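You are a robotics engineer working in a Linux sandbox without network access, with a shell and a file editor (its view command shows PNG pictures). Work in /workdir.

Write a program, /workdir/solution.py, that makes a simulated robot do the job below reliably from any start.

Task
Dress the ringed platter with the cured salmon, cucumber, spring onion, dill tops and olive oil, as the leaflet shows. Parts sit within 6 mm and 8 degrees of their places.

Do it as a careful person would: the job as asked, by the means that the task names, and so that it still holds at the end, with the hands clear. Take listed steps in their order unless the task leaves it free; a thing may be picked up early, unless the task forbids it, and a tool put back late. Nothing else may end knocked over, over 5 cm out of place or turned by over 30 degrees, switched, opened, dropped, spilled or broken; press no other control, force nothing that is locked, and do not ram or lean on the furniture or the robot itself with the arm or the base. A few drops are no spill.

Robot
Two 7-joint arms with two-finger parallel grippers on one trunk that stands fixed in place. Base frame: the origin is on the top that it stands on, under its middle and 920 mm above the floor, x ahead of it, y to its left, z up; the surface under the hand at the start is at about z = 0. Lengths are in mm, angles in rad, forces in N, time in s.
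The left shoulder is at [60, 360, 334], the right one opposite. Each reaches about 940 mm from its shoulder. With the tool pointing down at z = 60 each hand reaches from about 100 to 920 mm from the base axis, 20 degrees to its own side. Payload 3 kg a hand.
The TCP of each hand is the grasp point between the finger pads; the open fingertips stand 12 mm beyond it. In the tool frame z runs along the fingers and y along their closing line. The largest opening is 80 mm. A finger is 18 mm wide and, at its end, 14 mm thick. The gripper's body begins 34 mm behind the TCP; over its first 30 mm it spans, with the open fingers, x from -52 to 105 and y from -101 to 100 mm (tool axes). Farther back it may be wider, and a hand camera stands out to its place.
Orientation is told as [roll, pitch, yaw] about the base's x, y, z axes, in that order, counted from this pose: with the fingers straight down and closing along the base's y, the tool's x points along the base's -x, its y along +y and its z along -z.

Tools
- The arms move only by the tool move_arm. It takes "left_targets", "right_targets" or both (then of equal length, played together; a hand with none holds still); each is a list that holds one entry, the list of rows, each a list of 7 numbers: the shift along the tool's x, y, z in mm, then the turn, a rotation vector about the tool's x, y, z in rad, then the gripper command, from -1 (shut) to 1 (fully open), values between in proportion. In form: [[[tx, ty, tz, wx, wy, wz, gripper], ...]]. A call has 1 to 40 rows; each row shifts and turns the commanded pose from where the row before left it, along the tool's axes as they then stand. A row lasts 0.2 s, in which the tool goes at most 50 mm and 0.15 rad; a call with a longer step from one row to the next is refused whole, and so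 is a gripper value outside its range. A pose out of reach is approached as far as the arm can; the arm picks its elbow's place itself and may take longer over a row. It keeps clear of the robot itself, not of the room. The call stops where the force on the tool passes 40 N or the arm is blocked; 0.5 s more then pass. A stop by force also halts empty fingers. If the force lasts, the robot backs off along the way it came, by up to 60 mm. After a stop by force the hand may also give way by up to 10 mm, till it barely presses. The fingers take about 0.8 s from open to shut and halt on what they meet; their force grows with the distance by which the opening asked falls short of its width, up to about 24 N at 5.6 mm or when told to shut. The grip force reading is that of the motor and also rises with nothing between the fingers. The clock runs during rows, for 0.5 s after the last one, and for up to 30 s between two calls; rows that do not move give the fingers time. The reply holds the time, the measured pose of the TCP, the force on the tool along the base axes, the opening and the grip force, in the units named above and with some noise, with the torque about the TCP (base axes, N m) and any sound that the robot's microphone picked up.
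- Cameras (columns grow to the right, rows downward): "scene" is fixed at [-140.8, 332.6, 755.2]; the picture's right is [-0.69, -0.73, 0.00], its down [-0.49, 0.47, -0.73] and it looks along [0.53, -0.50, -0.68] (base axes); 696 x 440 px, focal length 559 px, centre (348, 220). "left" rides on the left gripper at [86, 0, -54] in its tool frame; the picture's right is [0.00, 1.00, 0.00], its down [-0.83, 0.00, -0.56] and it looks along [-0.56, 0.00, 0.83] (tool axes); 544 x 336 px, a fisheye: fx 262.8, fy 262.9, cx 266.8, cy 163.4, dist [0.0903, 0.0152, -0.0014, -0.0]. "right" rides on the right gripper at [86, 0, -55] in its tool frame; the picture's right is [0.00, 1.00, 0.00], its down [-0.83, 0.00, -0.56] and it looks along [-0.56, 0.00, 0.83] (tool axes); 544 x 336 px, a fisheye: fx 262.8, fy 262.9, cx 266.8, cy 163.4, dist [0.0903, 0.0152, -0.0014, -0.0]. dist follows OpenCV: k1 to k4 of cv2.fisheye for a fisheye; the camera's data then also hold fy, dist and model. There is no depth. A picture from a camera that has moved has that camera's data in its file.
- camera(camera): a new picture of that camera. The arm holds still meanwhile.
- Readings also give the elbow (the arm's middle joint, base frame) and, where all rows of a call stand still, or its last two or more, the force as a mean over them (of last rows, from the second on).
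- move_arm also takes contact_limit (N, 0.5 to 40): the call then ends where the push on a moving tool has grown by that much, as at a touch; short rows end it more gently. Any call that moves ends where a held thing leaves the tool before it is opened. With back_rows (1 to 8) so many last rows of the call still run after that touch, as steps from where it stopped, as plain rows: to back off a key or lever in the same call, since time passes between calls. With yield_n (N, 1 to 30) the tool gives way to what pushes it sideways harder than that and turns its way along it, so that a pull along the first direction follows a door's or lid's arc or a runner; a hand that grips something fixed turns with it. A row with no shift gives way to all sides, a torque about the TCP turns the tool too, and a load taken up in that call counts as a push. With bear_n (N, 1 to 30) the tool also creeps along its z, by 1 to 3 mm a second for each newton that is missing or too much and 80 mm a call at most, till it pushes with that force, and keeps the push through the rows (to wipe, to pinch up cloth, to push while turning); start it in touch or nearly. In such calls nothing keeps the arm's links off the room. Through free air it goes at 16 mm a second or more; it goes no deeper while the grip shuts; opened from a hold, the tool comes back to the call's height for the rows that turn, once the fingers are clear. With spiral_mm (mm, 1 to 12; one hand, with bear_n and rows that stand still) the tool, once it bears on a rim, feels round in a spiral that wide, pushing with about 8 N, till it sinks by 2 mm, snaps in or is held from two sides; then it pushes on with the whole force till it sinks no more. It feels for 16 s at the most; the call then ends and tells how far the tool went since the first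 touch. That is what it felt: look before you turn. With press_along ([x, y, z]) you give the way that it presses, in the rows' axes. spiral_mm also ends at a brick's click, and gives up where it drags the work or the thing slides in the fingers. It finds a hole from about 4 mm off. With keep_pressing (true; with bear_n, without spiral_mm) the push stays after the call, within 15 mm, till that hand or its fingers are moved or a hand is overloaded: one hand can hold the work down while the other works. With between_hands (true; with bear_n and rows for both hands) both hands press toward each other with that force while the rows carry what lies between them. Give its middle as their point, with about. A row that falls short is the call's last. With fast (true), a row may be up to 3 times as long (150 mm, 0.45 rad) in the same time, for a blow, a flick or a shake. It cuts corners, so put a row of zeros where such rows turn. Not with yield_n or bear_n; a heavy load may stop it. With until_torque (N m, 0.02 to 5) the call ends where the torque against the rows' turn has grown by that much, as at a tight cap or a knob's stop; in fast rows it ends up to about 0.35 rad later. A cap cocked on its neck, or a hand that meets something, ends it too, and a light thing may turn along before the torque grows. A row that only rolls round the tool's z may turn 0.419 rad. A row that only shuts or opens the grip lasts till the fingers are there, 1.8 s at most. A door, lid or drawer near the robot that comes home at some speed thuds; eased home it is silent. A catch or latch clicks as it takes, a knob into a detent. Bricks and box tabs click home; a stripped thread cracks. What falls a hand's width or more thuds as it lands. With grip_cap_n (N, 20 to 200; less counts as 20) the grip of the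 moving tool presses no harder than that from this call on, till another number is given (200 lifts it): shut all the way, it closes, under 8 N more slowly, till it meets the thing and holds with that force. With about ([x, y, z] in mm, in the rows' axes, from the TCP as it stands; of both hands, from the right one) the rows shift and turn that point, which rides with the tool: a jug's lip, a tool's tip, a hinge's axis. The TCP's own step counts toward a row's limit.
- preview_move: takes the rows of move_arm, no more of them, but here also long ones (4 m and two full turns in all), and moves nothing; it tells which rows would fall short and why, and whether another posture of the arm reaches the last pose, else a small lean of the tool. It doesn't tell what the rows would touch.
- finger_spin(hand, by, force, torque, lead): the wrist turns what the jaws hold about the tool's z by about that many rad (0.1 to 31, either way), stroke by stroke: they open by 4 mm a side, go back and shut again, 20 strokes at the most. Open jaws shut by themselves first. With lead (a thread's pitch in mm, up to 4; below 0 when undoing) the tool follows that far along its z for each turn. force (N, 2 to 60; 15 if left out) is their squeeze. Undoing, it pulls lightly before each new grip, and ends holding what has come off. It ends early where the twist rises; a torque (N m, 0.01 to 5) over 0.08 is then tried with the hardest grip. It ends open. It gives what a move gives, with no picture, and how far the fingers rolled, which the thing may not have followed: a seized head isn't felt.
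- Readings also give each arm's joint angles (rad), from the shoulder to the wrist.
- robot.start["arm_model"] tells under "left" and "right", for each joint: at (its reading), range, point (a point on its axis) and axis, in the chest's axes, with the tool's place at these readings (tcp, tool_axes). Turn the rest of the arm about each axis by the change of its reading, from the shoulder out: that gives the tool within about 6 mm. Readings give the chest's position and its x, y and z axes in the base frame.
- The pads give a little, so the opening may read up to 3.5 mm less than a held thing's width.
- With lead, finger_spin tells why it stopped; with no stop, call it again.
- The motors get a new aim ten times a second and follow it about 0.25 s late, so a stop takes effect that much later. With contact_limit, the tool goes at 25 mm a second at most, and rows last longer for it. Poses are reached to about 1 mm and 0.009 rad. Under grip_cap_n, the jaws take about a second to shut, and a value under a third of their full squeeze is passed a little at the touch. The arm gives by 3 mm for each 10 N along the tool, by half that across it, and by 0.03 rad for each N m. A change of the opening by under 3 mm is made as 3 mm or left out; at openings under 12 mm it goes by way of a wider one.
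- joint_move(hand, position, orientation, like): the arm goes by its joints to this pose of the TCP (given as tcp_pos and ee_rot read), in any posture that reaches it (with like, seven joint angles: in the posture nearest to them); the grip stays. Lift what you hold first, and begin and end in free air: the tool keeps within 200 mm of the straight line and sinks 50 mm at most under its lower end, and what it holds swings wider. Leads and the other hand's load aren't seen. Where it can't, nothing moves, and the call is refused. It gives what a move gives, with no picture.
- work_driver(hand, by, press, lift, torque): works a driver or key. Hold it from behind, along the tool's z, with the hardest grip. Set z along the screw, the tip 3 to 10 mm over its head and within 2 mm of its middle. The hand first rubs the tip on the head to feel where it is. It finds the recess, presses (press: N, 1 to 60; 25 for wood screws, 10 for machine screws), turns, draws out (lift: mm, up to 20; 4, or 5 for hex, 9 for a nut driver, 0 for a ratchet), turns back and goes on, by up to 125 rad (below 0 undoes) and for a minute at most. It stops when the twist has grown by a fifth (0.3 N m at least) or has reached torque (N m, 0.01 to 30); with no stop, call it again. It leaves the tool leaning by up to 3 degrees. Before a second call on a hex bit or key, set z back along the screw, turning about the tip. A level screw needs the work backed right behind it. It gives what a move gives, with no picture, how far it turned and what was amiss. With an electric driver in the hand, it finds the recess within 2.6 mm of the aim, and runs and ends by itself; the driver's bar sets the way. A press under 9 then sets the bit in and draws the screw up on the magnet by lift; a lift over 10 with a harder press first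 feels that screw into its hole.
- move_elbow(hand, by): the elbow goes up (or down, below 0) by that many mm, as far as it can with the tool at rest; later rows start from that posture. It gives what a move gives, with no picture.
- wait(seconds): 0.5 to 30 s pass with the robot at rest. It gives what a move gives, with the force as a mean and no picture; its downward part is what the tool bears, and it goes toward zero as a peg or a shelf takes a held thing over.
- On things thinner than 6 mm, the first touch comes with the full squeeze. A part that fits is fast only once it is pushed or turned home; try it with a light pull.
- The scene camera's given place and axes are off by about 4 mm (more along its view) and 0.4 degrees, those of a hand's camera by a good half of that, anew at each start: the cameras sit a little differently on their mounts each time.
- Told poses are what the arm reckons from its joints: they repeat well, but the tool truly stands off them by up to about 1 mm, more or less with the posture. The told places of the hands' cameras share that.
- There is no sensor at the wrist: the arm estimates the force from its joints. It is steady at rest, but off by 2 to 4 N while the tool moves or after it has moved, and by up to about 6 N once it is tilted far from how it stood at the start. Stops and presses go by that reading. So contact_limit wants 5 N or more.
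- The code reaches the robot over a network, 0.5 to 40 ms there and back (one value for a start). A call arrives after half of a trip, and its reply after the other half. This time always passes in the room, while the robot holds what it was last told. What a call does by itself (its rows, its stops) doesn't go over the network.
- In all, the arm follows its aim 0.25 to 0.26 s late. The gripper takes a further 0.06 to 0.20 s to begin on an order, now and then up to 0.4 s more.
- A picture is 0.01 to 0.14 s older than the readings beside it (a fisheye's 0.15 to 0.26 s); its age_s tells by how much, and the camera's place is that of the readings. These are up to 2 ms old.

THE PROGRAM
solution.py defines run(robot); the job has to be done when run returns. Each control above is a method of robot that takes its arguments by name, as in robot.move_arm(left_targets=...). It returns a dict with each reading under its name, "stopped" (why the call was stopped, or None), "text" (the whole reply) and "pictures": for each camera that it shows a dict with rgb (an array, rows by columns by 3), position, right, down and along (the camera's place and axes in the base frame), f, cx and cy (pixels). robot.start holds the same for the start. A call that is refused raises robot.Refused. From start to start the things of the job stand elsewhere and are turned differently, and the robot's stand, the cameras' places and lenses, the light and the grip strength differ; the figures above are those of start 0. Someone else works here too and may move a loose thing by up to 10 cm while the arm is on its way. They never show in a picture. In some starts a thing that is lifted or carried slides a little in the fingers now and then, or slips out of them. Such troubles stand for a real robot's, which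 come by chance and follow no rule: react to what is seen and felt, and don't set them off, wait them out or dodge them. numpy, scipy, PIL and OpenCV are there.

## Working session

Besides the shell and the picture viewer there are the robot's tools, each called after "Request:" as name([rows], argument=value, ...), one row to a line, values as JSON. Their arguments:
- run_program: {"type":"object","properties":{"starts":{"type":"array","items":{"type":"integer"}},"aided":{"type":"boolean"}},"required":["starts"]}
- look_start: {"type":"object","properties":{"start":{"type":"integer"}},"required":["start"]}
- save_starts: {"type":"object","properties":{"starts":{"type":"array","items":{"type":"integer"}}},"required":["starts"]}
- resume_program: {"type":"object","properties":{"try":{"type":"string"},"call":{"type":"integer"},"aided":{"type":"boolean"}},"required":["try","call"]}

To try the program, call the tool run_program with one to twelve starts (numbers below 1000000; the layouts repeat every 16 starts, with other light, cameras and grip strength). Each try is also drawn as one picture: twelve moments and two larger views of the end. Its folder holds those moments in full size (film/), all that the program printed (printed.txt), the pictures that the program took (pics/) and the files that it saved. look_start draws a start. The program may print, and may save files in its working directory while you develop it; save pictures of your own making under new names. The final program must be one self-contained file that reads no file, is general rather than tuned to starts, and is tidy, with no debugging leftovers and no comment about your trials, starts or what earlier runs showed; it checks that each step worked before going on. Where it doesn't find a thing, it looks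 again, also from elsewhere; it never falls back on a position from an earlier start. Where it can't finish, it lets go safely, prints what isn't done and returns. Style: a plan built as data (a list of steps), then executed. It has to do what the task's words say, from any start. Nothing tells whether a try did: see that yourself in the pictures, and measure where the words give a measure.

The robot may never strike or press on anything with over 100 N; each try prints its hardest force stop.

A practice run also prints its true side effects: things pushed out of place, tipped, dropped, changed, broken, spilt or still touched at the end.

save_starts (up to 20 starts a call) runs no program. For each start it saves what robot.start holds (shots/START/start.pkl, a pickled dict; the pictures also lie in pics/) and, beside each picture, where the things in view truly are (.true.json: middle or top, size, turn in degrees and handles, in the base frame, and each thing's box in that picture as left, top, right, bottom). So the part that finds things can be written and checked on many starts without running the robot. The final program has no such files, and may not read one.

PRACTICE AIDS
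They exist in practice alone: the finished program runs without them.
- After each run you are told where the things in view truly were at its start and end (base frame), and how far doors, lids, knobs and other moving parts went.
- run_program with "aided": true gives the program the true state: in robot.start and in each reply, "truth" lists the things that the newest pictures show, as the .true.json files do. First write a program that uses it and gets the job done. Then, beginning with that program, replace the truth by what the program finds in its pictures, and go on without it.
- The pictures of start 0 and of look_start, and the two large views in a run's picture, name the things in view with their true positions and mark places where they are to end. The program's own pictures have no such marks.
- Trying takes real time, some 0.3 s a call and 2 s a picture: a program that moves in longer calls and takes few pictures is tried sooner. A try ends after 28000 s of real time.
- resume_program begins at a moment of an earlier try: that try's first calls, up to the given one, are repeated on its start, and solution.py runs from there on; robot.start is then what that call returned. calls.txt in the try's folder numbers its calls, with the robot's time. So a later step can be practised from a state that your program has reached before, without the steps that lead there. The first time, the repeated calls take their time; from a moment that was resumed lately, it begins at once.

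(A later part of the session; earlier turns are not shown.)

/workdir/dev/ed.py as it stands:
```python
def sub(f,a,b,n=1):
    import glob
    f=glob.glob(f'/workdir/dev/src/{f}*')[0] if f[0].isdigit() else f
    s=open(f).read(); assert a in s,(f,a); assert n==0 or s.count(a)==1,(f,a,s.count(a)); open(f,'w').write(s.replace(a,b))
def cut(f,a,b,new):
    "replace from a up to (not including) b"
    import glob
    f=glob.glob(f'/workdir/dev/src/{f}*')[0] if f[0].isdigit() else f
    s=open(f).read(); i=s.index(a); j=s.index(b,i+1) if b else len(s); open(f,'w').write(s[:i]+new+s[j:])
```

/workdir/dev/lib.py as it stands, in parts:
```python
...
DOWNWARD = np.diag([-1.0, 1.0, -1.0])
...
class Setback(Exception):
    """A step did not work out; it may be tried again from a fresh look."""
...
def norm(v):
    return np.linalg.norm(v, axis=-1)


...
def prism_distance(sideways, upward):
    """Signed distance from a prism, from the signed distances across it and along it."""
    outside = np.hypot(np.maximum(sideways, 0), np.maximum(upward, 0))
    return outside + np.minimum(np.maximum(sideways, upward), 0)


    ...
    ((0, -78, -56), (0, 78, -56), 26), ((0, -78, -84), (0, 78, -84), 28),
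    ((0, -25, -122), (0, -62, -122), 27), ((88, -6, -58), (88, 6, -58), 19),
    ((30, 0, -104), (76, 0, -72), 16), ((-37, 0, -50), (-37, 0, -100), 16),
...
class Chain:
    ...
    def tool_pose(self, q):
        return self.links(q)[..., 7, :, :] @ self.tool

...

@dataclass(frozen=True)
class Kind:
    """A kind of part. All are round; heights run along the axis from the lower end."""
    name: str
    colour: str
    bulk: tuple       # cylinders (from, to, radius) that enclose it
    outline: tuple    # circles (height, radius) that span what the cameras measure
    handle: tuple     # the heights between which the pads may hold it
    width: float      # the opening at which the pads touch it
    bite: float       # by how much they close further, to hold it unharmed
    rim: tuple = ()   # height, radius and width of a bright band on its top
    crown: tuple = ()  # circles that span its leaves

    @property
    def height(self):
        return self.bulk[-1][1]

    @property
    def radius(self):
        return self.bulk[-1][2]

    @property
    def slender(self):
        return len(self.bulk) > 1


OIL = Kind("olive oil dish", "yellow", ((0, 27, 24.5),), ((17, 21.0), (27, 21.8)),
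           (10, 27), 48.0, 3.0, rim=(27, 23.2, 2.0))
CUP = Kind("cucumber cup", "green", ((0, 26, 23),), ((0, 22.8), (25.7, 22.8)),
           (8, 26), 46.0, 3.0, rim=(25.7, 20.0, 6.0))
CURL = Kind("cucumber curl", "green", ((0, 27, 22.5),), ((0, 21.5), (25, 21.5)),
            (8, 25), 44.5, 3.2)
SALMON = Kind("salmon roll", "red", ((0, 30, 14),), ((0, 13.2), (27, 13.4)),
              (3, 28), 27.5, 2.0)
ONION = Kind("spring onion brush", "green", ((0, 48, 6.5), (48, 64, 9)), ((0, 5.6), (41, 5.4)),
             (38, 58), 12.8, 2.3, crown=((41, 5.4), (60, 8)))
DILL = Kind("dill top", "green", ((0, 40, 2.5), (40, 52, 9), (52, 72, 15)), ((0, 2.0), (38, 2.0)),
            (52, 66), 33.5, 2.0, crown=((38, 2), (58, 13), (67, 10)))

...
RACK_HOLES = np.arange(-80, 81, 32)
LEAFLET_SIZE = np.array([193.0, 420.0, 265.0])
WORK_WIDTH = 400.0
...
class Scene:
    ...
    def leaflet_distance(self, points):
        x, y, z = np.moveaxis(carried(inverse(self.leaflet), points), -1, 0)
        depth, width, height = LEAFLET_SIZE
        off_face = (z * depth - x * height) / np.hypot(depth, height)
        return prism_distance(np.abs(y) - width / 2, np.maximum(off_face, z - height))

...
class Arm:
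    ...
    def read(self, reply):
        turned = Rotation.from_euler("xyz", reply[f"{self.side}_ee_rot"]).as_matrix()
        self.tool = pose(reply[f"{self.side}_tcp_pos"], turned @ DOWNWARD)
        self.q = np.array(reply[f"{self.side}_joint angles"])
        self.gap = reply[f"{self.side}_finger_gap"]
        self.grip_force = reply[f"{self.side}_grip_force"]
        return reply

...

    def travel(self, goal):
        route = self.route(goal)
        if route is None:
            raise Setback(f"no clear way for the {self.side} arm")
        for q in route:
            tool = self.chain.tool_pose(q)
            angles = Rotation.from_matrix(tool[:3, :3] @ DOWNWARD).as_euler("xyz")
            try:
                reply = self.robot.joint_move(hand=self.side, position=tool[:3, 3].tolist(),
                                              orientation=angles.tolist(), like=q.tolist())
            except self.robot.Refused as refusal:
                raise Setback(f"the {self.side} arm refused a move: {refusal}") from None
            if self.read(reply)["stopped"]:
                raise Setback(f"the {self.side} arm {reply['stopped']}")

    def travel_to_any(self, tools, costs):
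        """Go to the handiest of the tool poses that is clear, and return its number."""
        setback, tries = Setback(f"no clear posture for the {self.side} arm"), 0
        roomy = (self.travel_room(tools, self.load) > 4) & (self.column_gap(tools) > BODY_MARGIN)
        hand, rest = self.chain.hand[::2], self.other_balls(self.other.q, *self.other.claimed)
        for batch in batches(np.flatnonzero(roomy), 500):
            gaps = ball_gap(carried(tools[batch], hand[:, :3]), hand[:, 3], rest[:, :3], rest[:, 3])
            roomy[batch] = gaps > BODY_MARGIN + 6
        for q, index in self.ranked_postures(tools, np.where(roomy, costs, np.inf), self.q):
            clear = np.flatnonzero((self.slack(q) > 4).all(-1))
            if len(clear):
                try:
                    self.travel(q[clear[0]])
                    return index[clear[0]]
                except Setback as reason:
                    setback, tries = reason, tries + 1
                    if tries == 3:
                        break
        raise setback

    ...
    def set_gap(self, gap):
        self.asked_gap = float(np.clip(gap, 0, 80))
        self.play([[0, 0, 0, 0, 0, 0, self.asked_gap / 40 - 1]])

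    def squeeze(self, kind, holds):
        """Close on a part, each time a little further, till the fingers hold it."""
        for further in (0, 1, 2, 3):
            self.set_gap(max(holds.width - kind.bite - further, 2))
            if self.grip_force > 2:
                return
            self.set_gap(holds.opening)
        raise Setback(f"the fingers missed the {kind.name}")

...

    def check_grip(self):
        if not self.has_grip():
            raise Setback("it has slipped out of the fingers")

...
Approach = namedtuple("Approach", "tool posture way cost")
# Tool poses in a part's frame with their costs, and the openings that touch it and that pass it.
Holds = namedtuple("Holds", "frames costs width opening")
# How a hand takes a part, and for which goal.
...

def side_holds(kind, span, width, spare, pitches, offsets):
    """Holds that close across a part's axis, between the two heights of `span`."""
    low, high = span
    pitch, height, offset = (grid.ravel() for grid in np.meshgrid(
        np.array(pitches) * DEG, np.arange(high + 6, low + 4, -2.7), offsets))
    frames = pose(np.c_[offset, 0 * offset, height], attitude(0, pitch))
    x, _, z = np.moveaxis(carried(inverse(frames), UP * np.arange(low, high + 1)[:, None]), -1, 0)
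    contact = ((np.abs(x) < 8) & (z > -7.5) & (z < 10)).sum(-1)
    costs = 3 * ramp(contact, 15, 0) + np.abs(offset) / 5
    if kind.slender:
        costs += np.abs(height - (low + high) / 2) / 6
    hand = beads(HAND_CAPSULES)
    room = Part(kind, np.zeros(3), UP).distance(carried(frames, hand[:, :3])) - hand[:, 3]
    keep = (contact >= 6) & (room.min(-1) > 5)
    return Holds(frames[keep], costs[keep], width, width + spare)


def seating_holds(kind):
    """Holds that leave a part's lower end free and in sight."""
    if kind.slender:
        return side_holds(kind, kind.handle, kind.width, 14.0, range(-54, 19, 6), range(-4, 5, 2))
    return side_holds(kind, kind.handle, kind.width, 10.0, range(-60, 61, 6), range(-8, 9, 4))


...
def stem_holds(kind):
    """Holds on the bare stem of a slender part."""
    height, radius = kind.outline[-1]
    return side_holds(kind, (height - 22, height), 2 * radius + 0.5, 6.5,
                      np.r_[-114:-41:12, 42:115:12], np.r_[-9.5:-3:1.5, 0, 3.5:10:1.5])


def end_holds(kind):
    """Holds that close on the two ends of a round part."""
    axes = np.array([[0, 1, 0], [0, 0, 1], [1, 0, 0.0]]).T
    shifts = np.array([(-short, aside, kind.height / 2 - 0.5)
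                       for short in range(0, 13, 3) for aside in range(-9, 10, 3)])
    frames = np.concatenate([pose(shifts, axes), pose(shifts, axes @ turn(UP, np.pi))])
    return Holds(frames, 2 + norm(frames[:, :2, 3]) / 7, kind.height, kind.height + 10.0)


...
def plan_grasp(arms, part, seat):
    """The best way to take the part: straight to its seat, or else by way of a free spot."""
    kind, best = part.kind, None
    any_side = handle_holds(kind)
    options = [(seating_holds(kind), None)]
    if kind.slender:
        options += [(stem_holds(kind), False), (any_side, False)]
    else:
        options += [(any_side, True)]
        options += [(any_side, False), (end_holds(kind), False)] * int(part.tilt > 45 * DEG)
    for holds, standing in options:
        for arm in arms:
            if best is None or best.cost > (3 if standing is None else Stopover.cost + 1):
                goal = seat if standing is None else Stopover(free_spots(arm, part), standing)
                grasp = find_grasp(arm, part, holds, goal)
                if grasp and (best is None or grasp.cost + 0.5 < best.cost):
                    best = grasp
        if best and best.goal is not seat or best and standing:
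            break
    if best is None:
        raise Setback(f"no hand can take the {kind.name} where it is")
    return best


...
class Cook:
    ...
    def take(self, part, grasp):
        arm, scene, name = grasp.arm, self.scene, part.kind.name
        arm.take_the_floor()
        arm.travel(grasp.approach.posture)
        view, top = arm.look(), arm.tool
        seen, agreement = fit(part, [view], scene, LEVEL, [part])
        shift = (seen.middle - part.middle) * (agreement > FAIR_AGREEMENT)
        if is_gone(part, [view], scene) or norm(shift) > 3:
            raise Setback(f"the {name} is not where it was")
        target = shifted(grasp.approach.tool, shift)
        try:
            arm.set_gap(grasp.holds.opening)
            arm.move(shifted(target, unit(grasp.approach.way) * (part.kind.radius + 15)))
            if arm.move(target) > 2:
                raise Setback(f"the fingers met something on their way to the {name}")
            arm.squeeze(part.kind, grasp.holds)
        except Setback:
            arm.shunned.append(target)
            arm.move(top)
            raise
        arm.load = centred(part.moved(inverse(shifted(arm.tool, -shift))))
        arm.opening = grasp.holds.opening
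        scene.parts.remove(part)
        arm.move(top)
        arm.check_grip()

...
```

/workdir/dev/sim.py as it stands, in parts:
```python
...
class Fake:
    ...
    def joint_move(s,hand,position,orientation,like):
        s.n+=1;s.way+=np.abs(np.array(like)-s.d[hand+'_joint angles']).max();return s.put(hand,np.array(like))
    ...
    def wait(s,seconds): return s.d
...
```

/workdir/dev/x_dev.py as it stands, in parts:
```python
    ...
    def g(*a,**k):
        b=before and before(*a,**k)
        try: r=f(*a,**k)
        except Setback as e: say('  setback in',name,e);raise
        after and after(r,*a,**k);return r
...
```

```bash
cd /workdir/dev; cat src/50_counter.py x_dev.py rl.py d.sh mk.sh ed.py; cat sim.py t18.py
```

```text
# ---------------------------------------------------------------- mapping the counter


def brightness(view):
    return view.rgb.min(-1)


def ring_pattern(views, middle):
    """How clearly six rings stand round `middle`, and the bearing of the foremost one."""
    bearings = np.arange(-30, 30, 0.5) * DEG
    centres = middle + RING_CIRCLE * heading(bearings[:, None] + np.arange(6) * np.pi / 3)
    radii = RING_RADIUS + np.array([-3.0, 0.0, 3.0])[:, None, None]
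    points = centres[:, :, None, None] + circle(radii, RING_TOP, 24)
    level = np.log(consensus(views, points, brightness) + 10)
    ridge = np.clip(level[:, :, 1] - level[:, :, ::2].mean(2), -0.1, 0.1).mean((1, 2))
    return ridge.max() - np.median(ridge), bearings[np.argmax(ridge)]


def find_discs(views):
    """Middle and radius of each pale disc that is about as large as the platter."""
    level = consensus(views, map_points(PLATTER_RIM), brightness)
    pale = ramp(level / np.percentile(level, 93), 0.35, 0.6).astype(np.float32)
    radius = norm(np.stack(np.mgrid[-45:46, -45:46], -1)) * MAP_CELL
    inside, around = radius < PLATTER_RADIUS - 2, np.abs(radius - PLATTER_RADIUS - 9) < 7
    score = cv2.filter2D(pale, -1, inside / inside.sum() - around / around.sum())
    peaks = (score == ndimage.maximum_filter(score, 50)) & (score > 0.55)
    for middle in map_points(0)[peaks]:
        with suppress(Setback):
            yield fit_rim(views, middle)


def rim_edges(view, middle, radius, reach):
    """Where a pale disc's rim is seen: directions from its middle, pixels and pixel normals."""
    outward = circle(1.0, 0, 120)
    steps = np.linspace(-reach, reach, 61)
    points = middle + PLATTER_RIM * UP + outward[:, None] * (radius + steps)[:, None]
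    spots = view.project(points)
    level = sample(brightness(view), spots)
    fall = -ndimage.gaussian_filter1d(level, 2.0, order=1) / np.percentile(level, 75)
    edge = spots[np.arange(len(spots)), fall.argmax(1)]
    good = view.shows(points, spots).all(1) & (level[:, -1] < 0.45 * level[:, 0])
    good &= fall.max(1) > 0.5 * np.percentile(fall.max(1), 75)
    along = unit(np.roll(spots[:, 30], 1, 0) - np.roll(spots[:, 30], -1, 0))
    return outward[good], edge[good], (along[:, ::-1] * [1, -1])[good]


def fit_rim(views, middle, lenses=()):
    """Middle and radius of a pale disc. The `lenses` are calibrated on its rim as well."""
    def residuals(values, edges):
        for k, lens in enumerate(lenses):
            offset = values[3 + 6 * k:9 + 6 * k]
            lens.correction = pose(2.0 * offset[:3], rotation_matrix(0.25 * DEG * offset[3:]))
        misses = [((view.project([*values[:2], PLATTER_RIM] + values[2] * outward) - edge)
                   * normals).sum(-1) for view, (outward, edge, normals) in zip(views, edges)]
        known = [0.5 * len(lenses) * (values[2] - PLATTER_RADIUS)] * 40
        return np.concatenate(misses + [known, values[3:]])

    values = np.r_[middle[:2], PLATTER_RADIUS, np.zeros(6 * len(lenses))]
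    for reach in (14, 7, 4):
        edges = [rim_edges(view, np.r_[values[:2], 0], values[2], reach) for view in views]
        if sum(len(edge[0]) for edge in edges) < 60:
            raise Setback("the rim of the platter does not show")
        values = least_squares(residuals, values, args=(edges,), loss="soft_l1").x
    return np.r_[values[:2], 0], values[2]


def register(view, scene):
    """Shift a view so that it shows the platter's rim where it is known to be.

    Returns the shift, which is how far the hand truly stands off, or None if the rim is not there.
    """
    middle, total = scene.platter[:3, 3], np.zeros(3)
    for reach in (5, 3):
        outward, edge, normals = rim_edges(view, middle - total, scene.platter_radius, reach)
        points = middle + PLATTER_RIM * UP + scene.platter_radius * outward
        clear = ~scene.hides(points, view.eye)

        def misses(shift):
            across = ((view.project(points - shift) - edge) * normals).sum(-1)
            return np.r_[across[clear], shift]

        found = least_squares(misses, total, loss="cauchy", f_scale=0.7)
        if (np.abs(found.fun) < 1).sum() < 18:
            return None
        total = found.x
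    view.told = shifted(view.told, total)
    return total


def platter_white(views, middle):
    points = middle + circle(np.array([10, 55, 68, 80])[:, None, None], PLATTER_FLOOR, 36)
    colours = [sample(view.rgb, view.project(points))[view.shows(points)] for view in views]
    return np.median(np.vstack(colours), 0)


def best_rectangle(evidence, middle):
    """Frame and sides of the rectangle round `middle` that takes in the most of a map."""
    step, half = 2.0, 130
    grid = np.moveaxis(step * np.mgrid[-half:half + 1, -half:half + 1, :1], 0, -1)[:, :, 0]
    found = []
    for bearing in np.arange(-45, 45) * DEG:
        frame = pose(middle, turn(UP, bearing))
        image = map_lookup(evidence, carried(frame, grid))
        spans = np.array([(half - 15, half + 15)] * 2)
        for axis in (0, 1, 0, 1):
            total = np.cumsum(np.moveaxis(image, axis, 0)[:, slice(*spans[1 - axis])].sum(1))
            spans[axis] = total[:half].argmin() + 1, half + total[half:].argmax() + 1
        centre = pose([*(step * (spans.mean(1) - half - 0.5)), 0])
        found.append((np.ptp(total[spans[1] - 1]), frame @ centre, step * np.ptp(spans, axis=1)))
    return max(found, key=lambda entry: entry[0])[1:]


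def find_leaflet(views, platter):
    """The frame at the middle of the leaflet's lower edge, or None."""
    cells = map_points(3)
    pale = (coloured(views, cells, "pale") > 0.6) & (cells[..., 0] > platter[0] + 110)
    pale &= np.abs(cells[..., 1] - platter[1]) < 330
    pale = ndimage.binary_opening(pale, np.ones((5, 25)))
    columns = np.flatnonzero(pale.any(0))
    edge = cells[pale.argmax(0)[columns], columns]
    normals = heading(np.arange(-30, 30.1, 0.5) * DEG)
    depths = normals @ edge.T
    if len(edge) < 80:
        return None
    on_line = np.abs(depths - np.median(depths, 1)[:, None]) < 2.5
    best = np.argmax(ndimage.gaussian_filter1d(on_line.mean(1), 1.5))
    if on_line[best].sum() < 70:
        return None
    ends = edge[np.abs(depths[best] - np.median(depths[best])) < 9][[0, -1]]
    return pose(ends.mean(0) * [1, 1, 0], swing(np.eye(3)[0], normals[best] + [0, 1e-5, 0]))


def find_rack(views, scene):
    """The frame of the wooden rack, or None."""
    cells = map_points(RACK_SIZE[2])
    wood = coloured(views, cells, "wood").astype(np.float32)
    window = np.stack(np.mgrid[-42:43, -42:43], -1) * MAP_CELL
    best = (0.55, None)
    for bearing in np.arange(0, 180, 1.5) * DEG:
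        off = rectangle_distance(window @ turn(UP, bearing)[:2, :2], RACK_SIZE)
        inside, around = ramp(off, 1.5, -1.5), between(off, 0, 15, 1.5)
        score = cv2.filter2D(wood, -1, inside / inside.sum() - around / around.sum())
        score *= scene.in_work_area(cells)
        if score.max() > best[0]:
            place = cells[np.unravel_index(score.argmax(), score.shape)] * [1, 1, 0]
            best = (score.max(), pose(place, turn(UP, bearing)))
    return best[1]


def map_surfaces(views, scene):
    """Enter other plates, the cutting boards and the bare counter in the scene."""
    scene.plates = [(middle[:2], radius, PLATE_TOP) for middle, radius in find_discs(views)
                    if norm(middle - scene.platter[:3, 3]) > PLATTER_RADIUS]
    cells = map_points(BOARD_TOP)
    free = (scene.leaflet_distance(cells) > 12) & (scene.column_distance(cells) > 45)
    for middle, radius, _ in scene.discs():
        free &= norm(cells[..., :2] - middle) > radius + 8
    dark = coloured(views, cells, "dark")
    grey = consensus(views, cells, lambda view: np.maximum(view.mask("dark"), view.mask("grey")))
    scene.boards = np.full(MAP_SHAPE, 200.0)
    for colour in ("white", "blue"):
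        evidence = np.where(free, coloured(views, cells, colour) - grey - 0.05, -1.0)
        seeds = ndimage.uniform_filter(evidence, 25) * scene.in_work_area(cells)
        while seeds.max() > 0.35:
            seed = np.unravel_index(seeds.argmax(), MAP_SHAPE)
            frame, sides = best_rectangle(evidence, cells[seed])
            off = rectangle_distance(carried(inverse(frame), cells), sides)
            seeds[off < 40] = 0
            if grey[off < -5].mean() < 0.2 and dark[np.abs(off - 10) < 5].mean() > 0.45:
                scene.boards = np.minimum(scene.boards, off)
    scene.bare = MAP_CELL * ndimage.distance_transform_edt((dark > 0.3) & (scene.boards > 0))
# ---- development wrapper
import pickle,time,sys,copy,traceback
np.set_printoptions(precision=1,suppress=True,linewidth=200)
LOG=[];TR=[[]];CLOCK=[0];OUT=open('dev.txt','w')
def say(*a): print(f'{CLOCK[0]:6.0f} v{len(LOG)}',*a,file=OUT,flush=True)
def pp(p): return f'{p.kind.name[-4:]} {p.middle} t{p.tilt/DEG:.0f}' if p else 'None'
def near(p):
    T=[t for t in TR[0] if t['name'][-4:]==p.kind.name[-4:]]
    if not T: return ''
    t=min(T,key=lambda t:norm(p.middle-t['centre']));return f"| err {p.middle-t['centre']} T{t['tilt']}"
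def raw(p): return p and (p.kind.name,p.foot,p.axis,p.step and PLAN.index(p.step))
def hook(cls,name,after=None,before=None):
    f=getattr(cls,name) if cls else globals()[name]
    def g(*a,**k):
        b=before and before(*a,**k)
        try: r=f(*a,**k)
        except Setback as e: say('  setback in',name,e);raise
        after and after(r,*a,**k);return r
    setattr(cls,name,g) if cls else globals().__setitem__(name,g)
_run=run;_print=print;SEEN=[]
def print(*a,**k):
    if k: return _print(*a,**k)
    say('PRINT',*a);SEEN.append(a)
    if len(SEEN)<7 or 'views' in a: _print(*a)
def run(robot):
    t0=time.time();C=[]
    for n in ('camera','move_arm','joint_move','wait'):
        def w(f=getattr(robot,n),n=n,**k):
            d=f(**k);CLOCK[0]=d.get('time',CLOCK[0])
            if n=='camera': TR[0]=d.get('truth') or []
            if d.get('stopped'): say('  STOP',n,d['stopped'][11:75])
            return d
        setattr(robot,n,w)
    hook(Cook,'__init__',lambda r,s,rb:C.append(s))
    def view(r,s,picture,lens,tool,gap,bodies):
        arm=[a for a in C[0].arms if a.lens is lens][0];sc=C[0].scene
        tag=[f.name for f in traceback.extract_stack() if f.name not in('g','view','look','look_at','<listcomp>')][-3:]
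        LOG.append(dict(picture=dict(picture,rgb=cv2.imencode('.png',picture['rgb'])[1]),tool=tool,gap=gap,bodies=bodies.astype(np.float32),tag=tag,side=arm.side,truth=TR[0],time=CLOCK[0],
            parts=[raw(p) for p in sc.parts],arms={a.side:dict(tool=a.tool,q=a.q,gap=a.gap,load=raw(a.load),opening=a.opening) for a in C[0].arms},step=STEP[0]))
    STEP=[None];hook(View,'__init__',view)
    def st(s,step): STEP[0]=PLAN.index(step);s.is_done(step) or say('==',describe(step))
    hook(Cook,'carry_out',before=st)
    hook(Lookout,'sweep',lambda r,s,*a:say('sweep',len(s.scene.parts),[pp(p) for p in s.scene.loose_parts()]))
    hook(Lookout,'inspect',lambda r,s,p:say('inspect',pp(r),r and near(r),'n',len(s.scene.parts)))
    hook(Lookout,'search_round',lambda r,s,p:say('search',p,len(s.scene.parts),pp(s.scene.parts[-1])))
    def desc(g,arms,p,seat):
        t=g.approach.tool;l=p.moved(inverse(t));h=carried(inverse(p.frame),t[None,:3,3])[0]
        say(f"plan {g.arm.side} {type(g.goal).__name__}{getattr(g.goal,'standing','')} cost {g.cost:.1f} lean {angle_between(t[:3,2],-UP)/DEG*np.sign(t[2,0]):.0f} axis {np.degrees(np.arctan2(l.axis[0],-l.axis[2])):.0f} h {h[2]:.0f} off {norm(h[:2]):.0f} w {g.holds.width}")
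    hook(None,'plan_grasp',desc)
    hook(Arm,'set_gap',lambda r,s,*a:traceback.extract_stack()[-3].name=='squeeze' and (s.grip_force>.5 or s.asked_gap<33) and say('squeeze ask %.1f gap'%s.asked_gap,s.gap,'F',s.grip_force))
    hook(Arm,'move',lambda r,s,t,*a,**k:r>.8 and say('move short',(s.tool-t)[:3,3],'F',s.grip_force))
    hook(Arm,'travel');hook(Arm,'travel_to_any');hook(Cook,'take');hook(Cook,'deliver')
    def ft(r,guess,views,scene,doubt,but=()):
        who=traceback.extract_stack()[-3].name
        if who in('take','line_up','verify','measure_load'): say(' fit',who,'moved',r[0].middle-guess.middle,'%.0f deg a%.2f'%(angle_between(r[0].axis,guess.axis)/DEG,r[1]),pp(r[0]),near(r[0]),*([a.error for a in C[0].arms] if who!='take' else []))
    hook(None,'fit',ft)
    EXTRA(locals())
    try: _run(robot)
    except Exception: say(traceback.format_exc());print(traceback.format_exc()[-600:])
    finally:
        sc=dict(vars(C[0].scene));sc['parts']=[raw(p) for p in sc['parts']]
        pickle.dump((LOG,sc,{a.side:(a.lens.correction,a.lens.white) for a in C[0].arms}),open('log.pkl','wb'));print(len(LOG),'views',round(time.time()-t0),'s');OUT.close()
def EXTRA(env): pass
"load the log of a dev run"
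import pickle,glob,numpy as np,cv2,lib
from lib import *
from data import crop,overlay,compare
from mont import mont
np.set_printoptions(precision=1,suppress=True,linewidth=200)
KINDS={k.name:k for k in (OIL,CUP,CURL,SALMON,ONION,DILL)}
def cooked(r): return r and Part(KINDS[r[0]],r[1],r[2],None if r[3] is None else PLAN[r[3]])
def pp(p): return f'{p.kind.name[-4:]} {p.middle} t{p.tilt/DEG:.0f}' if p else 'None'
class Run:
    def __init__(s,name):
        s.dir=sorted(glob.glob(f'/workdir/runs/*{name}' if '_' in str(name) else f'/workdir/runs/*_start{name}'))[-1]
        s.L,s.sc,s.cal=pickle.load(open(s.dir+'/log.pkl','rb'));s.lens={}
    def view(s,k):
        e=s.L[k];p=dict(e['picture'],rgb=cv2.imdecode(e['picture']['rgb'],1))
        if e['side'] not in s.lens:
            l=s.lens[e['side']]=Lens(p);l.correction,l.white=s.cal[e['side']]
        return View(p,s.lens[e['side']],e['tool'],e['gap'],e['bodies'])
    def scene(s,k=None):
        d=dict(s.sc);d['parts']=[cooked(r) for r in (d['parts'] if k is None else s.L[k]['parts'])]
        return Scene(**{k:v for k,v in d.items() if k in Scene.__dataclass_fields__})
    def where(s,tag): return [k for k,e in enumerate(s.L) if tag in e['tag']]
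    def truth(s,k,p):
        T=[t for t in s.L[k]['truth'] if t['name'][-4:]==p.kind.name[-4:] and norm(p.middle-t['centre'])<30]
        return min(T,key=lambda t:norm(p.middle-t['centre'])) if T else None
    def cook(s,k):
        "a Cook on a kinematic stand-in, in the state of view k"
        import sim
        n=int(s.dir.split('start')[-1]);rb=sim.Fake(n);rb.note=print;e=s.L[k]
        c=Cook(rb);cols=c.scene.columns;vars(c.scene).update(vars(s.scene(k)));c.scene.columns=cols
        for a in c.arms:
            d=e['arms'][a.side];rb.d[a.side+'_finger_gap']=d['gap'];a.read(rb.put(a.side,d['q']));a.load=cooked(d['load']);a.opening=d['opening'];a.asked_gap=min(d['gap'],80)
        return c
#!/bin/bash
# d.sh run from to [grep -v pattern]
awk -v a=${2:-0} -v b=${3:-99999} '$1>=a && $1<=b' /workdir/runs/$1/dev.txt | grep -v -E "setback in|fit take|changed by as|the force on the tool changed|sweep|move short \[[- ]*[01]\.[0-9 ][- ]*[01]\.[0-9 ][- ]*[01]\.[0-9 ]?\]|${4:-zzzz}" | sed -E 's/ +/ /g; s/\[ /[/g; s/fit measure_load moved/ML/; s/\] \[[-0-9. ]*\]$/]/; s/(T[0-9]+) \[.*/\1/; s/PRINT the [a-z ]* on /P /' | cut -c1-125
#!/bin/bash
# usage: mk.sh out file...   joins the source parts
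out=$1; shift
python3 - "$out" "$@" <<'P'
import sys
open(sys.argv[1],'w').write('\n\n'.join(open(f).read().rstrip('\n')+'\n' for f in sys.argv[2:]))
P
def sub(f,a,b,n=1):
    import glob
    f=glob.glob(f'/workdir/dev/src/{f}*')[0] if f[0].isdigit() else f
    s=open(f).read(); assert a in s,(f,a); assert n==0 or s.count(a)==1,(f,a,s.count(a)); open(f,'w').write(s.replace(a,b))
def cut(f,a,b,new):
    "replace from a up to (not including) b"
    import glob
    f=glob.glob(f'/workdir/dev/src/{f}*')[0] if f[0].isdigit() else f
    s=open(f).read(); i=s.index(a); j=s.index(b,i+1) if b else len(s); open(f,'w').write(s[:i]+new+s[j:])
"kinematic stand-in that runs the whole plan on a mapped scene, without pictures"
import sys,time,pickle,os,glob,lib
from lib import *
np.set_printoptions(precision=1,suppress=True,linewidth=200)
class Fake:
    class Refused(Exception): pass
    def __init__(s,n):
        s.start=pickle.load(open(f'/workdir/shots/{n%16}/start.pkl','rb'));s.d=dict(s.start,stopped=None);s.way=0;s.n=0
        s.C={k:Chain(s.start['arm_model'][k],np.array([0,0,334.])) for k in ('left','right')}
    def put(s,h,q):
        t=s.C[h].tool_pose(q);s.d.update({h+'_tcp_pos':t[:3,3],h+'_ee_rot':Rotation.from_matrix(t[:3,:3]@DOWNWARD).as_euler('xyz'),h+'_joint angles':q});return s.d
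    def joint_move(s,hand,position,orientation,like):
        s.n+=1;s.way+=np.abs(np.array(like)-s.d[hand+'_joint angles']).max();return s.put(hand,np.array(like))
    def move_arm(s,contact_limit=None,**k):
        (key,(rows,)),=k.items();h=key.split('_')[0];c=s.C[h];q=np.array(s.d[h+'_joint angles']);t=c.tool_pose(q)
        for r in rows:
            t=t@pose(r[:3],rotation_matrix(r[3:6]))
            def err(q): d=inverse(t)@c.tool_pose(q);return np.r_[d[:3,3]/1000,rotation_vector(d[:3,:3])]
            for _ in range(2): e=err(q);J=np.array([err(q+1e-5*x)-e for x in np.eye(7)]).T/1e-5;q=q-np.linalg.pinv(J,1e-3)@e
            if c.leeway(q)<0: s.note('joint limit')
        s.d[h+'_finger_gap']=40*(r[6]+1);return s.put(h,q)
    def wait(s,seconds): return s.d
def scene_for(n):
    if os.path.exists(f'/tmp/scene{n}.pkl'):
        d=vars(pickle.load(open(f'/tmp/scene{n}.pkl','rb')));K={k.name:k for k in (OIL,CUP,CURL,SALMON,ONION,DILL)}
        d['parts']=[Part(K[p.kind.name],p.foot,p.axis) for p in d['parts']];d['unknown']=0;return d
def one(n):
    out=[f'== {n}'];rb=Fake(n);rb.note=out.append;lib.print=lambda s:out.append(s) if s not in out[-3:] and 'to be seen' not in s and 'Not done' not in s else 0
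    def survey(s): vars(s.scene).update(scene_for(n))
    def inspect(s,p): s.views_of(p.middle,175,32*DEG,[()]*3);p.inspected=True;return p
    class V:
        def __init__(s,a): s.eye=(a.tool@a.mount)[:3,3]
    Lookout.survey,Lookout.inspect,Lookout.sweep=survey,inspect,lambda s:0
    Arm.look=lambda s:V(s);Arm.has_grip=lambda s:True;Arm.squeeze=lambda s,k,h:s.set_gap(h.width)
    lib.fit=lambda g,*a,**k:(g,1);lib.is_gone=lambda *a:False;lib.register=lambda *a:np.zeros(3)
    def verify(s,p,step,*a): p.step=step
    Cook.verify=verify
    if not hasattr(Cook,'pw'): Cook.pw,Cook.co=Cook.post_watcher,Cook.carry_out
    W=[];T=[]
    def pw(s,arm,d,point,*a):
        r=s.pw(arm,d,point,*a);e=V(arm.other).eye-point;W.append(f"{norm(e):.0f}/{angle_between(e,UP)/DEG:.0f}/{angle_between(e*[1,1,0],(V(arm).eye-point)*[1,1,0])/DEG:.0f}");return r
    def co(s,step): t=time.time();k=rb.n;s.co(step);T.append(f'{time.time()-t:.0f}s{rb.n-k}')
    Cook.post_watcher,Cook.carry_out=pw,co
    if not hasattr(lib,'pg'): lib.pg=lib.plan_grasp
    def pg(arms,p,seat):
        g=lib.pg(arms,p,seat)
        if g.goal is not seat: out.append(f'  stopover {p.kind.name} {p.middle} {p.axis} {g.arm.side} {g.cost:.1f}')
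        return g
    lib.plan_grasp=pg;lib.ATTEMPTS=2
    for f in EXTRAS: f(locals())
    run(rb);out+=[' '.join(W),' '.join(T)+f' way {rb.way:.0f}'];return '\n'.join(out[:12]+out[12:][-2:])
EXTRAS=[]
if __name__=='__main__':
    from multiprocessing import Pool
    for r in Pool(2).imap(one,[int(a) for a in sys.argv[1:]] or [16,18,19,22,23,24,25,27,28,30]): print(r,flush=True)
import sys
from rl import *
r=Run(sys.argv[1]);ims=[];E=0
for k in map(int,sys.argv[2:]):
    e=r.L[k];v=r.view(k);sc=r.scene(k);err=register(v,sc)
    H=[s for s,a in e['arms'].items() if a['load']]
    if H:
        if e['side']==H[0] and err is not None: E=err
        a=e['arms'][H[0]];p=cooked(a['load']).moved(shifted(a['tool'],E))
    else: p=sc.parts[-1]
    ims.append(overlay(v,p,sc,n=220))
mont(ims,6,'../v/a.png',labels=sys.argv[2:])
```

View /workdir/start0/pics/000_scene.png

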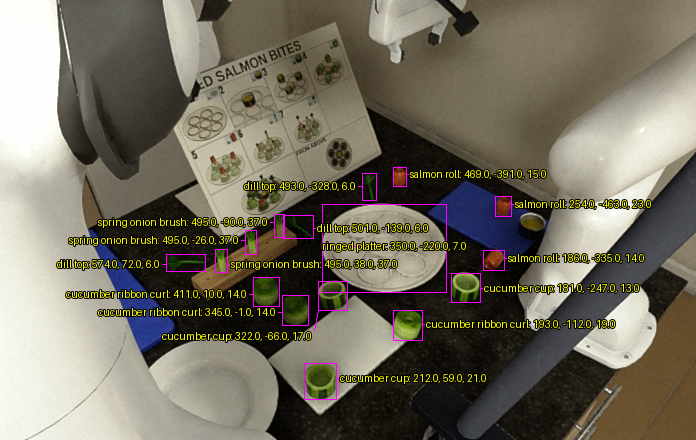

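```bash
cd /workdir/dev; ls ../runs/018_start13 ../runs/018_start13/film; ./d.sh 018_start13 1000 2000 | tail -90; cat data.py | head -60
```

```text
../runs/018_start13:
calls.txt
dev.txt
film
film.png
log.pkl
pics
printed.txt
solution.py

../runs/018_start13/film:
00_0s.png
01_36s.png
02_85s.png
03_147s.png
04_232s.png
05_323s.png
06_576s.png
07_794s.png
08_990s.png
09_1157s.png
10_1423s.png
11_1583s.png
 1001 v140 fit verify moved [-2.1 -0.9 -0. ] 0 deg a0.86 roll [314. -179.5 33. ] t0 | err [-1. 0.5 -0. ] T0
 1001 v140 == the spring onion brush on ring 2
 1020 v143 inspect rush [495.9 10.2 37. ] t0 | err [0.9 0.2 -0. ] T0 n 16
 1020 v143 plan right Seat cost 0.0 lean -0 axis 0 h 48 off 0 w 12.8
 1033 v144 squeeze ask 10.5 gap 11.4 F 19.3
 1046 v146 ML [-0.8 -2.1 -2.5] 14 deg a0.23 rush [383.2 -62.9 93.7] t14 | err [-0.8 -2.9 -3.3] T0
 1050 v148 ML [0.8 0.7 -0. ] 2 deg a0.33 rush [385.4 -60.3 75.8] t2 | err [1.4 -0.3 -0.2] T0
 1062 v150 fit verify moved [0.2 0. -0. ] 0 deg a0.14 rush [384.4 -60.8 41. ] t0 | err [0.4 0.2 -0. ] T0
 1067 v150 == the spring onion brush on ring 4
 1078 v153 inspect rush [495.7 74. 37. ] t0 | err [0.7 -0. -0. ] T0 n 16
 1078 v153 plan right Seat cost 0.0 lean 0 axis 0 h 48 off 0 w 12.8
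 1092 v154 squeeze ask 10.5 gap 11.0 F 16.0
 1115 v156 ML [-2.1 -2.1 0.6] 3 deg a0.47 rush [280.2 -121.9 96.7] t3 | err [0.2 -0.9 -0.3] T0
 1120 v158 ML [4.5 2.3 0.6] 8 deg a0.20 rush [287.1 -116.9 76.7] t8 | err [5.1 1.1 0.7] T2
 1132 v160 fit verify moved [9.4 2.6 0. ] 0 deg a0.12 rush [291.8 -117.2 41. ] t0 | err [8.8 2.8 0. ] T0
 1139 v160 == the spring onion brush on ring 6
 1157 v163 inspect rush [494.8 137.5 37. ] t0 | err [-0.2 -0.5 0. ] T0 n 16
 1157 v163 plan right Seat cost 0.0 lean -0 axis 0 h 48 off 0 w 12.8
 1179 v164 squeeze ask 10.5 gap 11.4 F 5.2
 1193 v166 ML [-0.8 0. 2.1] 1 deg a0.56 rush [384.3 -180.3 97.9] t1 | err [-0.7 -1.3 0.9] T0
 1198 v168 ML [0.5 -0.1 0.1] 1 deg a0.33 rush [386.4 -180. 75.3] t1 | err [-0.6 -0. 0.3] T1
 1210 v170 fit verify moved [-0.4 0.2 0. ] 0 deg a0.09 rush [384.9 -179.7 41. ] t0 | err [-0.1 -1.7 0. ] T0
 1215 v170 == the dill top on ring 1
 1232 v173 inspect top [597.1 86.8 10.6] t77 | err [1.1 0.8 4.6] T78 n 16
 1232 v173 plan right StopoverFalse cost 11.3 lean 26 axis 102 h 25 off 9 w 4.5
 1250 v174 squeeze ask 2.5 gap 2.9 F 2.5
 1276 v177 inspect top [240.4 57.2 17.3] t78 | err [2.4 0.2 3.3] T78 n 16
 1276 v177 plan right Seat cost 2.8 lean 42 axis -36 h 58 off 4 w 33.5
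 1291 v178 squeeze ask 31.5 gap 32.0 F 0.0
 1293 v178 squeeze ask 30.5 gap 30.1 F 0.1
 1295 v178 squeeze ask 29.5 gap 30.1 F 0.0
 1297 v178 squeeze ask 28.5 gap 28.5 F 2.3
 1320 v180 ML [-0.6 -1.1 -0.1] 2 deg a0.79 top [416.1 -119.8 110. ] t2 | err [2.1 -0.8 2. ] T1
 1324 v182 ML [-0.3 0.1 0. ] 1 deg a0.78 top [416.9 -119.5 92.1] t0 | err [2.9 -0.5 2.1] T1
 1336 v184 fit verify moved [-1.7 -2.9 0. ] 0 deg a0.66 top [415.4 -122.6 54. ] t0 | err [3.4 -0.6 0. ] T7
 1344 v184 == the dill top on ring 3
 1359 v187 inspect top [338. 150.8 10.2] t78 | err [-1. 2.8 4.2] T78 n 16
 1359 v187 plan right Seat cost 2.5 lean 36 axis -42 h 58 off 4 w 33.5
 1378 v188 squeeze ask 31.5 gap 32.0 F 0.1
 1380 v188 squeeze ask 30.5 gap 30.6 F 2.2
 1424 v190 ML [2.3 -0.3 2.5] 2 deg a0.62 top [316.5 -60.3 112. ] t2 | err [4.5 -0.3 1. ] T2
 1429 v192 ML [-1.3 -0.1 0.2] 1 deg a0.81 top [316.1 -60.4 92.1] t1 | err [5.1 -0.4 1.1] T0
 1441 v194 fit verify moved [-1.5 -0.7 0. ] 0 deg a0.88 top [314.8 -60.9 54. ] t0 | err [3.8 -0.9 0. ] T4
 1446 v194 == the dill top on ring 5
 1466 v197 inspect top [610.3 193.4 9.8] t78 | err [-1.7 0.4 3.8] T78 n 16
 1466 v197 plan left Seat cost 2.7 lean 30 axis -48 h 61 off 4 w 33.5
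 1482 v198 squeeze ask 31.5 gap 31.8 F 0.0
 1489 v198 squeeze ask 30.5 gap 30.9 F 0.3
 1490 v198 squeeze ask 29.5 gap 29.3 F 6.7
 1520 v199 ML [-1.3 -0.3 -0.3] 2 deg a0.70 top [314.4 -179.6 109.6] t2 | err [1.4 -3.6 1.6] T2
 1524 v200 ML [0. -0.8 -2.1] 3 deg a0.55 top [314.7 -179.4 89.1] t3 | err [1.7 -3.4 -0.9] T1
 1527 v201 ML [0.6 -0.7 -3.5] 3 deg a0.55 top [313.9 -180.6 89.1] t3 | err [1.9 -4.6 -3.9] T3
 1529 v201 P ring 5: it has shifted in the fingers
 1562 v202 ML [-0.2 -0.7 -0.9] 6 deg a0.45 top [317.7 -178.6 109.3] t6 | err [-6.3 12.4 1.3] T26
 1565 v203 ML [-0.1 0. 0. ] 12 deg a0.25 top [314.2 -179. 91.9] t12 | err [-6.8 12. 1.9] T24
 1576 v204 fit verify moved [0. 0. 0.] 0 deg a0.00 top [314. -179.5 54. ] t0 | err [-8. 19.5 8. ] T60
 1583 v204 PRINT 204 views 1765 s
import pickle,numpy as np
RUNS=[16,18,19,22,23,24,25,27,28,30]
def load(s): return pickle.load(open(f'/workdir/runs/010_start{s}/log.pkl','rb'))
import lib
def views(s):
    L,T=load(s);lens={}
    for e in L:
        lens.setdefault(e['side'],lib.Lens(e['picture']))
        e['v']=lib.View(e['picture'],lens[e['side']],e['tool'],e['gap'],e['bodies'])
    return L,T,lens
def ready(s):
    L,T,lens=views(s)
    P=np.array([t for t in T if 'platter' in t['name']][0]['centre'])
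    V=[e['v'] for e in L if e['tag'] in ('survey','cal')]
    m,r=lib.fit_rim(V,P,list(lens.values()))
    for l in lens.values(): l.white=lib.platter_white([v for v in V if v.lens is l],m)
    return L,T,m
import cv2
def crop(v,c,half=32,n=200,gamma=.7):
    "upright virtual picture centred on c"
    d=lib.unit(c-v.eye);r=lib.unit(np.cross(d,lib.UP));u=np.cross(d,r)
    a,b=np.meshgrid(np.linspace(-half,half,n),np.linspace(-half,half,n))
    uv=v.project(c+a[...,None]*r+b[...,None]*u).astype(np.float32)
    im=cv2.remap(v.rgb,uv[...,0],uv[...,1],cv2.INTER_CUBIC)
    im=(255*np.clip(im/v.lens.white*.8,0,1)**gamma).astype(np.uint8)
    def to(p):
        q=p-v.eye;q=q*(np.linalg.norm(c-v.eye)/(q@d))[...,None]
        return np.stack([q@r,q@u],-1)/(2*half)*(n-1)+(n-1)/2
    return im,to
def scene_of(s):
    L,T,m=ready(s);sc=lib.Scene(platter=lib.pose(m),columns=[np.array([60,360.]),np.array([60,-360.])])
    sv=[e['v'] for e in L if e['tag']=='survey'];V=[e['v'] for e in L if isinstance(e['tag'],str)]
    for d in lib.find_discs(sv):
        if lib.norm(d-m)>150:
            c,r=lib.fit_rim(sv,d);sc.plates.append((c[:2],r,lib.PLATE_TOP))
    sc.leaflet=lib.find_leaflet(sv,m)
    W=[e['v'] for e in L if e['tag'] in('survey','sweep')]
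    sc.rack=lib.find_rack(W,sc);lib.map_surfaces(W,sc)
    return L,T,sc,V
def compare(parts,T,only=None):
    out=[];T=[t for t in T if 'platter' not in t['name']];used=set()
    for p in parts:
        d=[np.linalg.norm(p.middle-t['centre']) for t in T];k=int(np.argmin(d));t=T[k]
        if d[k]>25 and p.kind is lib.OIL: continue
        if d[k]>25: out.append(f"  EXTRA {p.kind.name} {p.middle.round()} t{np.degrees(p.tilt):.0f} a{getattr(p,'agreement',0):.2f}");continue
        used.add(k);bad=p.kind.name[-4:]!=t['name'][-4:]
        if bad or d[k]>(6 if p.kind is lib.DILL else 2) or abs(np.degrees(p.tilt)-t['tilt'])>4 or getattr(p,'agreement',1)<.6:
            out.append(f"  {'WRONG ' if bad else ''}{p.kind.name} {t['centre']} err {(p.middle-t['centre']).round(1)} tilt {np.degrees(p.tilt):.0f}/{t['tilt']} a{getattr(p,'agreement',0):.2f} {np.round(100*getattr(p,'cover',0))}")
    out+=[f"  MISSED {t['name']} {t['centre']} t{t['tilt']}" for k,t in enumerate(T) if k not in used and (only is None or only(t))]
    return out
KIND={'cucumber cup':lib.CUP,'cucumber ribbon curl':lib.CURL,'salmon roll':lib.SALMON,'spring onion brush':lib.ONION,'dill top':lib.DILL,'olive oil dish':lib.OIL}
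def overlay(v,p,sc,half=None,n=200,mask=False,but=()):
    half=half or (42 if p.kind.slender else 34)
    if mask:
        keep=v.rgb;v.rgb=(v.mask(p.kind.colour)[...,None]*v.lens.white).astype(np.uint8)
    im,to=crop(v,p.middle,half,n)
    if mask: v.rgb=keep;return im
    e=lib.seen_edges(p,v,sc,3,[p,*but])
    for q,w in zip(to(lib.carried(p.frame,e.points)),e.weights): cv2.circle(im,tuple((q*8).round().astype(int).tolist()),5,(255,0,255) if w>.5 else (0,160,255),-1,cv2.LINE_AA,3)
    for h,r in p.kind.crown:
```

```bash
cd /workdir/dev; cat > /tmp/e.py <<'E'
from ed import *
sub('30','LEAFLET_SIZE = np.array([193.0, 420.0, 265.0])','LEAFLET_SIZE = np.array([135.0, 420.0, 265.0])')
sub('30','return prism_distance(np.abs(y) - width / 2, np','return prism_distance(np.abs(y) - width / 2 - 6, np')
sub('20','((88, -6, -58), (88, 6, -58), 19),','((90, -6, -61), (90, 6, -61), 22),')
cut('60','    def travel(self, goal):','    def travel_to_any','''    def joint_move(self, q, halvings=3):
        """Go to the posture in one move, or in shorter ones where the robot refuses that."""
        tool = self.chain.tool_pose(q)
        angles = Rotation.from_matrix(tool[:3, :3] @ DOWNWARD).as_euler("xyz")
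        try:
            reply = self.robot.joint_move(hand=self.side, position=tool[:3, 3].tolist(),
                                          orientation=angles.tolist(), like=q.tolist())
        except self.robot.Refused as refusal:
            if not halvings:
                raise Setback(f"the {self.side} arm refused a move: {refusal}") from None
            self.joint_move((self.q + q) / 2, halvings - 1)
            self.joint_move(q, halvings - 1)
        else:
            if self.read(reply)["stopped"]:
                raise Setback(f"the {self.side} arm {reply['stopped']}")

    def travel(self, goal):
        route = self.route(goal)
        if route is None:
            raise Setback(f"no clear way for the {self.side} arm")
        for q in route:
            self.joint_move(q)

''')
cut('60','    def squeeze(','    def check_grip','''    def squeeze(self, holds):
        """Close on a part, each time a little further, till the fingers hold it."""
        width, bite, force = holds.pinch
        gap = width - bite
        for _ in range(9):
            self.set_gap(gap)
            if self.grip_force > force:
                return
            gap = min(gap, max(self.gap - 0.3 * bite, 0.78 * width))
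            self.set_gap(holds.opening)
        raise Setback("the fingers found nothing to hold")

    def has_grip(self):
        if self.grip_force < 1:
            self.read(self.robot.wait(seconds=0.5))
        return self.grip_force > 0.6

''')
sub('30','''@dataclass(frozen=True)
class Kind:''','''# The opening at which the pads touch a part, by how much they close further to hold it
# unharmed, and the least force that tells of a hold.
Pinch = namedtuple("Pinch", "width bite force")


@dataclass(frozen=True)
class Kind:''')
sub('30','counter\n\n\n# The opening','counter\n\n# The opening')
cut('30','    width: float ','    rim: tuple','    pinch: Pinch\n')
sub('30','(10, 27), 48.0, 3.0,','(10, 27), Pinch(48.0, 3.0, 2.0),')
sub('30','(8, 26), 46.0, 3.0,','(8, 26), Pinch(46.0, 3.0, 2.0),')
sub('30','(8, 25), 44.5, 3.2)','(8, 25), Pinch(44.5, 3.2, 2.0))')
sub('30','(3, 28), 27.5, 2.0)','(3, 28), Pinch(27.5, 2.0, 1.8))')
sub('30','(38, 58), 12.8, 2.3,','(38, 58), Pinch(12.8, 2.3, 2.0),')
sub('30','(52, 66), 33.5, 2.0,','(52, 66), Pinch(32.8, 2.0, 1.5),')
sub('70','''# Tool poses in a part's frame with their costs, and the openings that touch it and that pass it.
Holds = namedtuple("Holds", "frames costs width opening")''','''# Tool poses in a part's frame with their costs, how to close on it, and the opening that passes it.
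Holds = namedtuple("Holds", "frames costs pinch opening")''')
sub('70','def side_holds(kind, span, width, spare,','def side_holds(kind, span, pinch, spare,')
sub('70','costs[keep], width, width + spare)','costs[keep], pinch, pinch.width + spare)')
sub('70','kind.handle, kind.width','kind.handle, kind.pinch',0)
sub('70','2 * radius + 0.5, 6.5,','Pinch(2 * radius, 0.6, 1.2), 7.0,')
sub('70','''    return Holds(frames, 2 + norm(frames[:, :2, 3]) / 7, kind.height, kind.height + 10.0)''','''    pinch = kind.pinch._replace(width=kind.height + 1)
    return Holds(frames, 2 + norm(frames[:, :2, 3]) / 7, pinch, kind.height + 10.0)''')
sub('70','[(stem_holds(kind), False), (any_side, False)]','[(any_side, False), (stem_holds(kind), False)]')
sub('85','arm.squeeze(part.kind, grasp.holds)','arm.squeeze(grasp.holds)')
sub('x_dev.py','g.holds.width','g.holds.pinch.width')
sub('sim.py','Arm.squeeze=lambda s,k,h:s.set_gap(h.width)','Arm.squeeze=lambda s,h:s.set_gap(h.pinch.width)')
sub('sim.py',"{g.arm.side} {g.cost:.1f}')","{g.arm.side} {g.cost:.1f} w{g.holds.pinch.width}')")
E
PYTHONPATH=. python3 /tmp/e.py; ./mk.sh lib.py src/*.py; cat t11.py; ls /tmp/scene*.pkl; export OMP_NUM_THREADS=1; time python3 sim.py 2>&1 | cut -c1-220
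```

```text
from data import *
from lib import *
import time,sys,os
np.set_printoptions(precision=1,suppress=True,linewidth=160)
class Rb: pass
def cached(s):
    f=f'/tmp/scene{s}.pkl'
    if not os.path.exists(f):
        L,T,sc,V=scene_of(s);y=sc.platter[1,3]
        find_parts(V,sc,(90,y-370),(760,y+440));print(s,len(sc.parts),*compare(sc.parts,T),sep='\n')
        for p in sc.parts:
            C=[e['v'] for e in L if isinstance(e['tag'],dict) and norm(e['tag']['centre']-p.middle)<20]
            if C: measure(p,C,sc)
            if p.kind is SALMON and p.tilt>1:
                print('rough',[np.log(face_colours(p,C,h,(7,9,11))[...,0]+6).std() for h in (0,27)]);q=flat_end_down(p,C);p.foot,p.axis=q.foot,q.axis
        pickle.dump(sc,open(f,'wb'))
    sc=pickle.load(open(f,'rb'))
    for p in sc.parts: p.kind={k.name:k for k in KIND.values()}[p.kind.name]
    return sc
def desc(g,p):
    t=g.approach.tool;l=p.moved(inverse(t));h=carried(inverse(p.frame),t[None,:3,3])[0]
    return f"{g.arm.side[0]} {type(g.goal).__name__}{getattr(g.goal,'standing','')} cost {g.cost:.1f} lean {angle_between(t[:3,2],-UP)/DEG*np.sign(t[2,0]):.0f} axis {np.degrees(np.arctan2(l.axis[0],-l.axis[2])):.0f} h {h[2]:.0f} off {norm(h[:2]):.0f} w {g.holds.width} way {g.approach.way.round()}"
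def one(s):
    sc=cached(s);r=Rb();r.start=pickle.load(open(f'../shots/{s%16}/start.pkl','rb'));sc.columns=[]
    R,L=Arm(r,'right',sc),Arm(r,'left',sc);R.other=L;L.other=R;out=[f'== {s}']
    for kind,rings in ((OIL,[None]),(CUP,(0,2,4)),(CURL,(1,3,5)),(SALMON,(0,2,4)),(ONION,(1,3,5)),(DILL,(0,2,4))):
        for ring,p in zip(rings,[p for p in sc.parts if p.kind is kind]):
            foot=sc.platter[:3,3]+(0 if ring is None else 68*heading(ring*np.pi/3))+UP*(18 if kind in(SALMON,DILL) else 9)
            t=time.time()
            try: g=plan_grasp((R,L),p,Seat(foot));d=desc(g,p)
            except Setback as e: g=None;d=str(e)
            if g is None or g.cost>{DILL:3.6,SALMON:3}.get(kind,2) or time.time()-t>8: out.append(f'{kind.name[-6:]} {p.middle.round()} t{p.tilt/DEG:.0f} {d} {time.time()-t:.1f}s')
            p.foot,p.axis=foot,UP
    return '\n'.join(out)
if __name__=='__main__':
    from multiprocessing import Pool
    for r in Pool(2).imap(one,[int(a) for a in sys.argv[1:]] or RUNS): print(r)
/tmp/scene16.pkl
/tmp/scene18.pkl
/tmp/scene19.pkl
/tmp/scene22.pkl
/tmp/scene23.pkl
/tmp/scene24.pkl
/tmp/scene25.pkl
/tmp/scene27.pkl
/tmp/scene28.pkl
/tmp/scene30.pkl
Still running in the background as job /tmp/bash_jobs.1000/a2ca08764c8d (pid 4682).
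```

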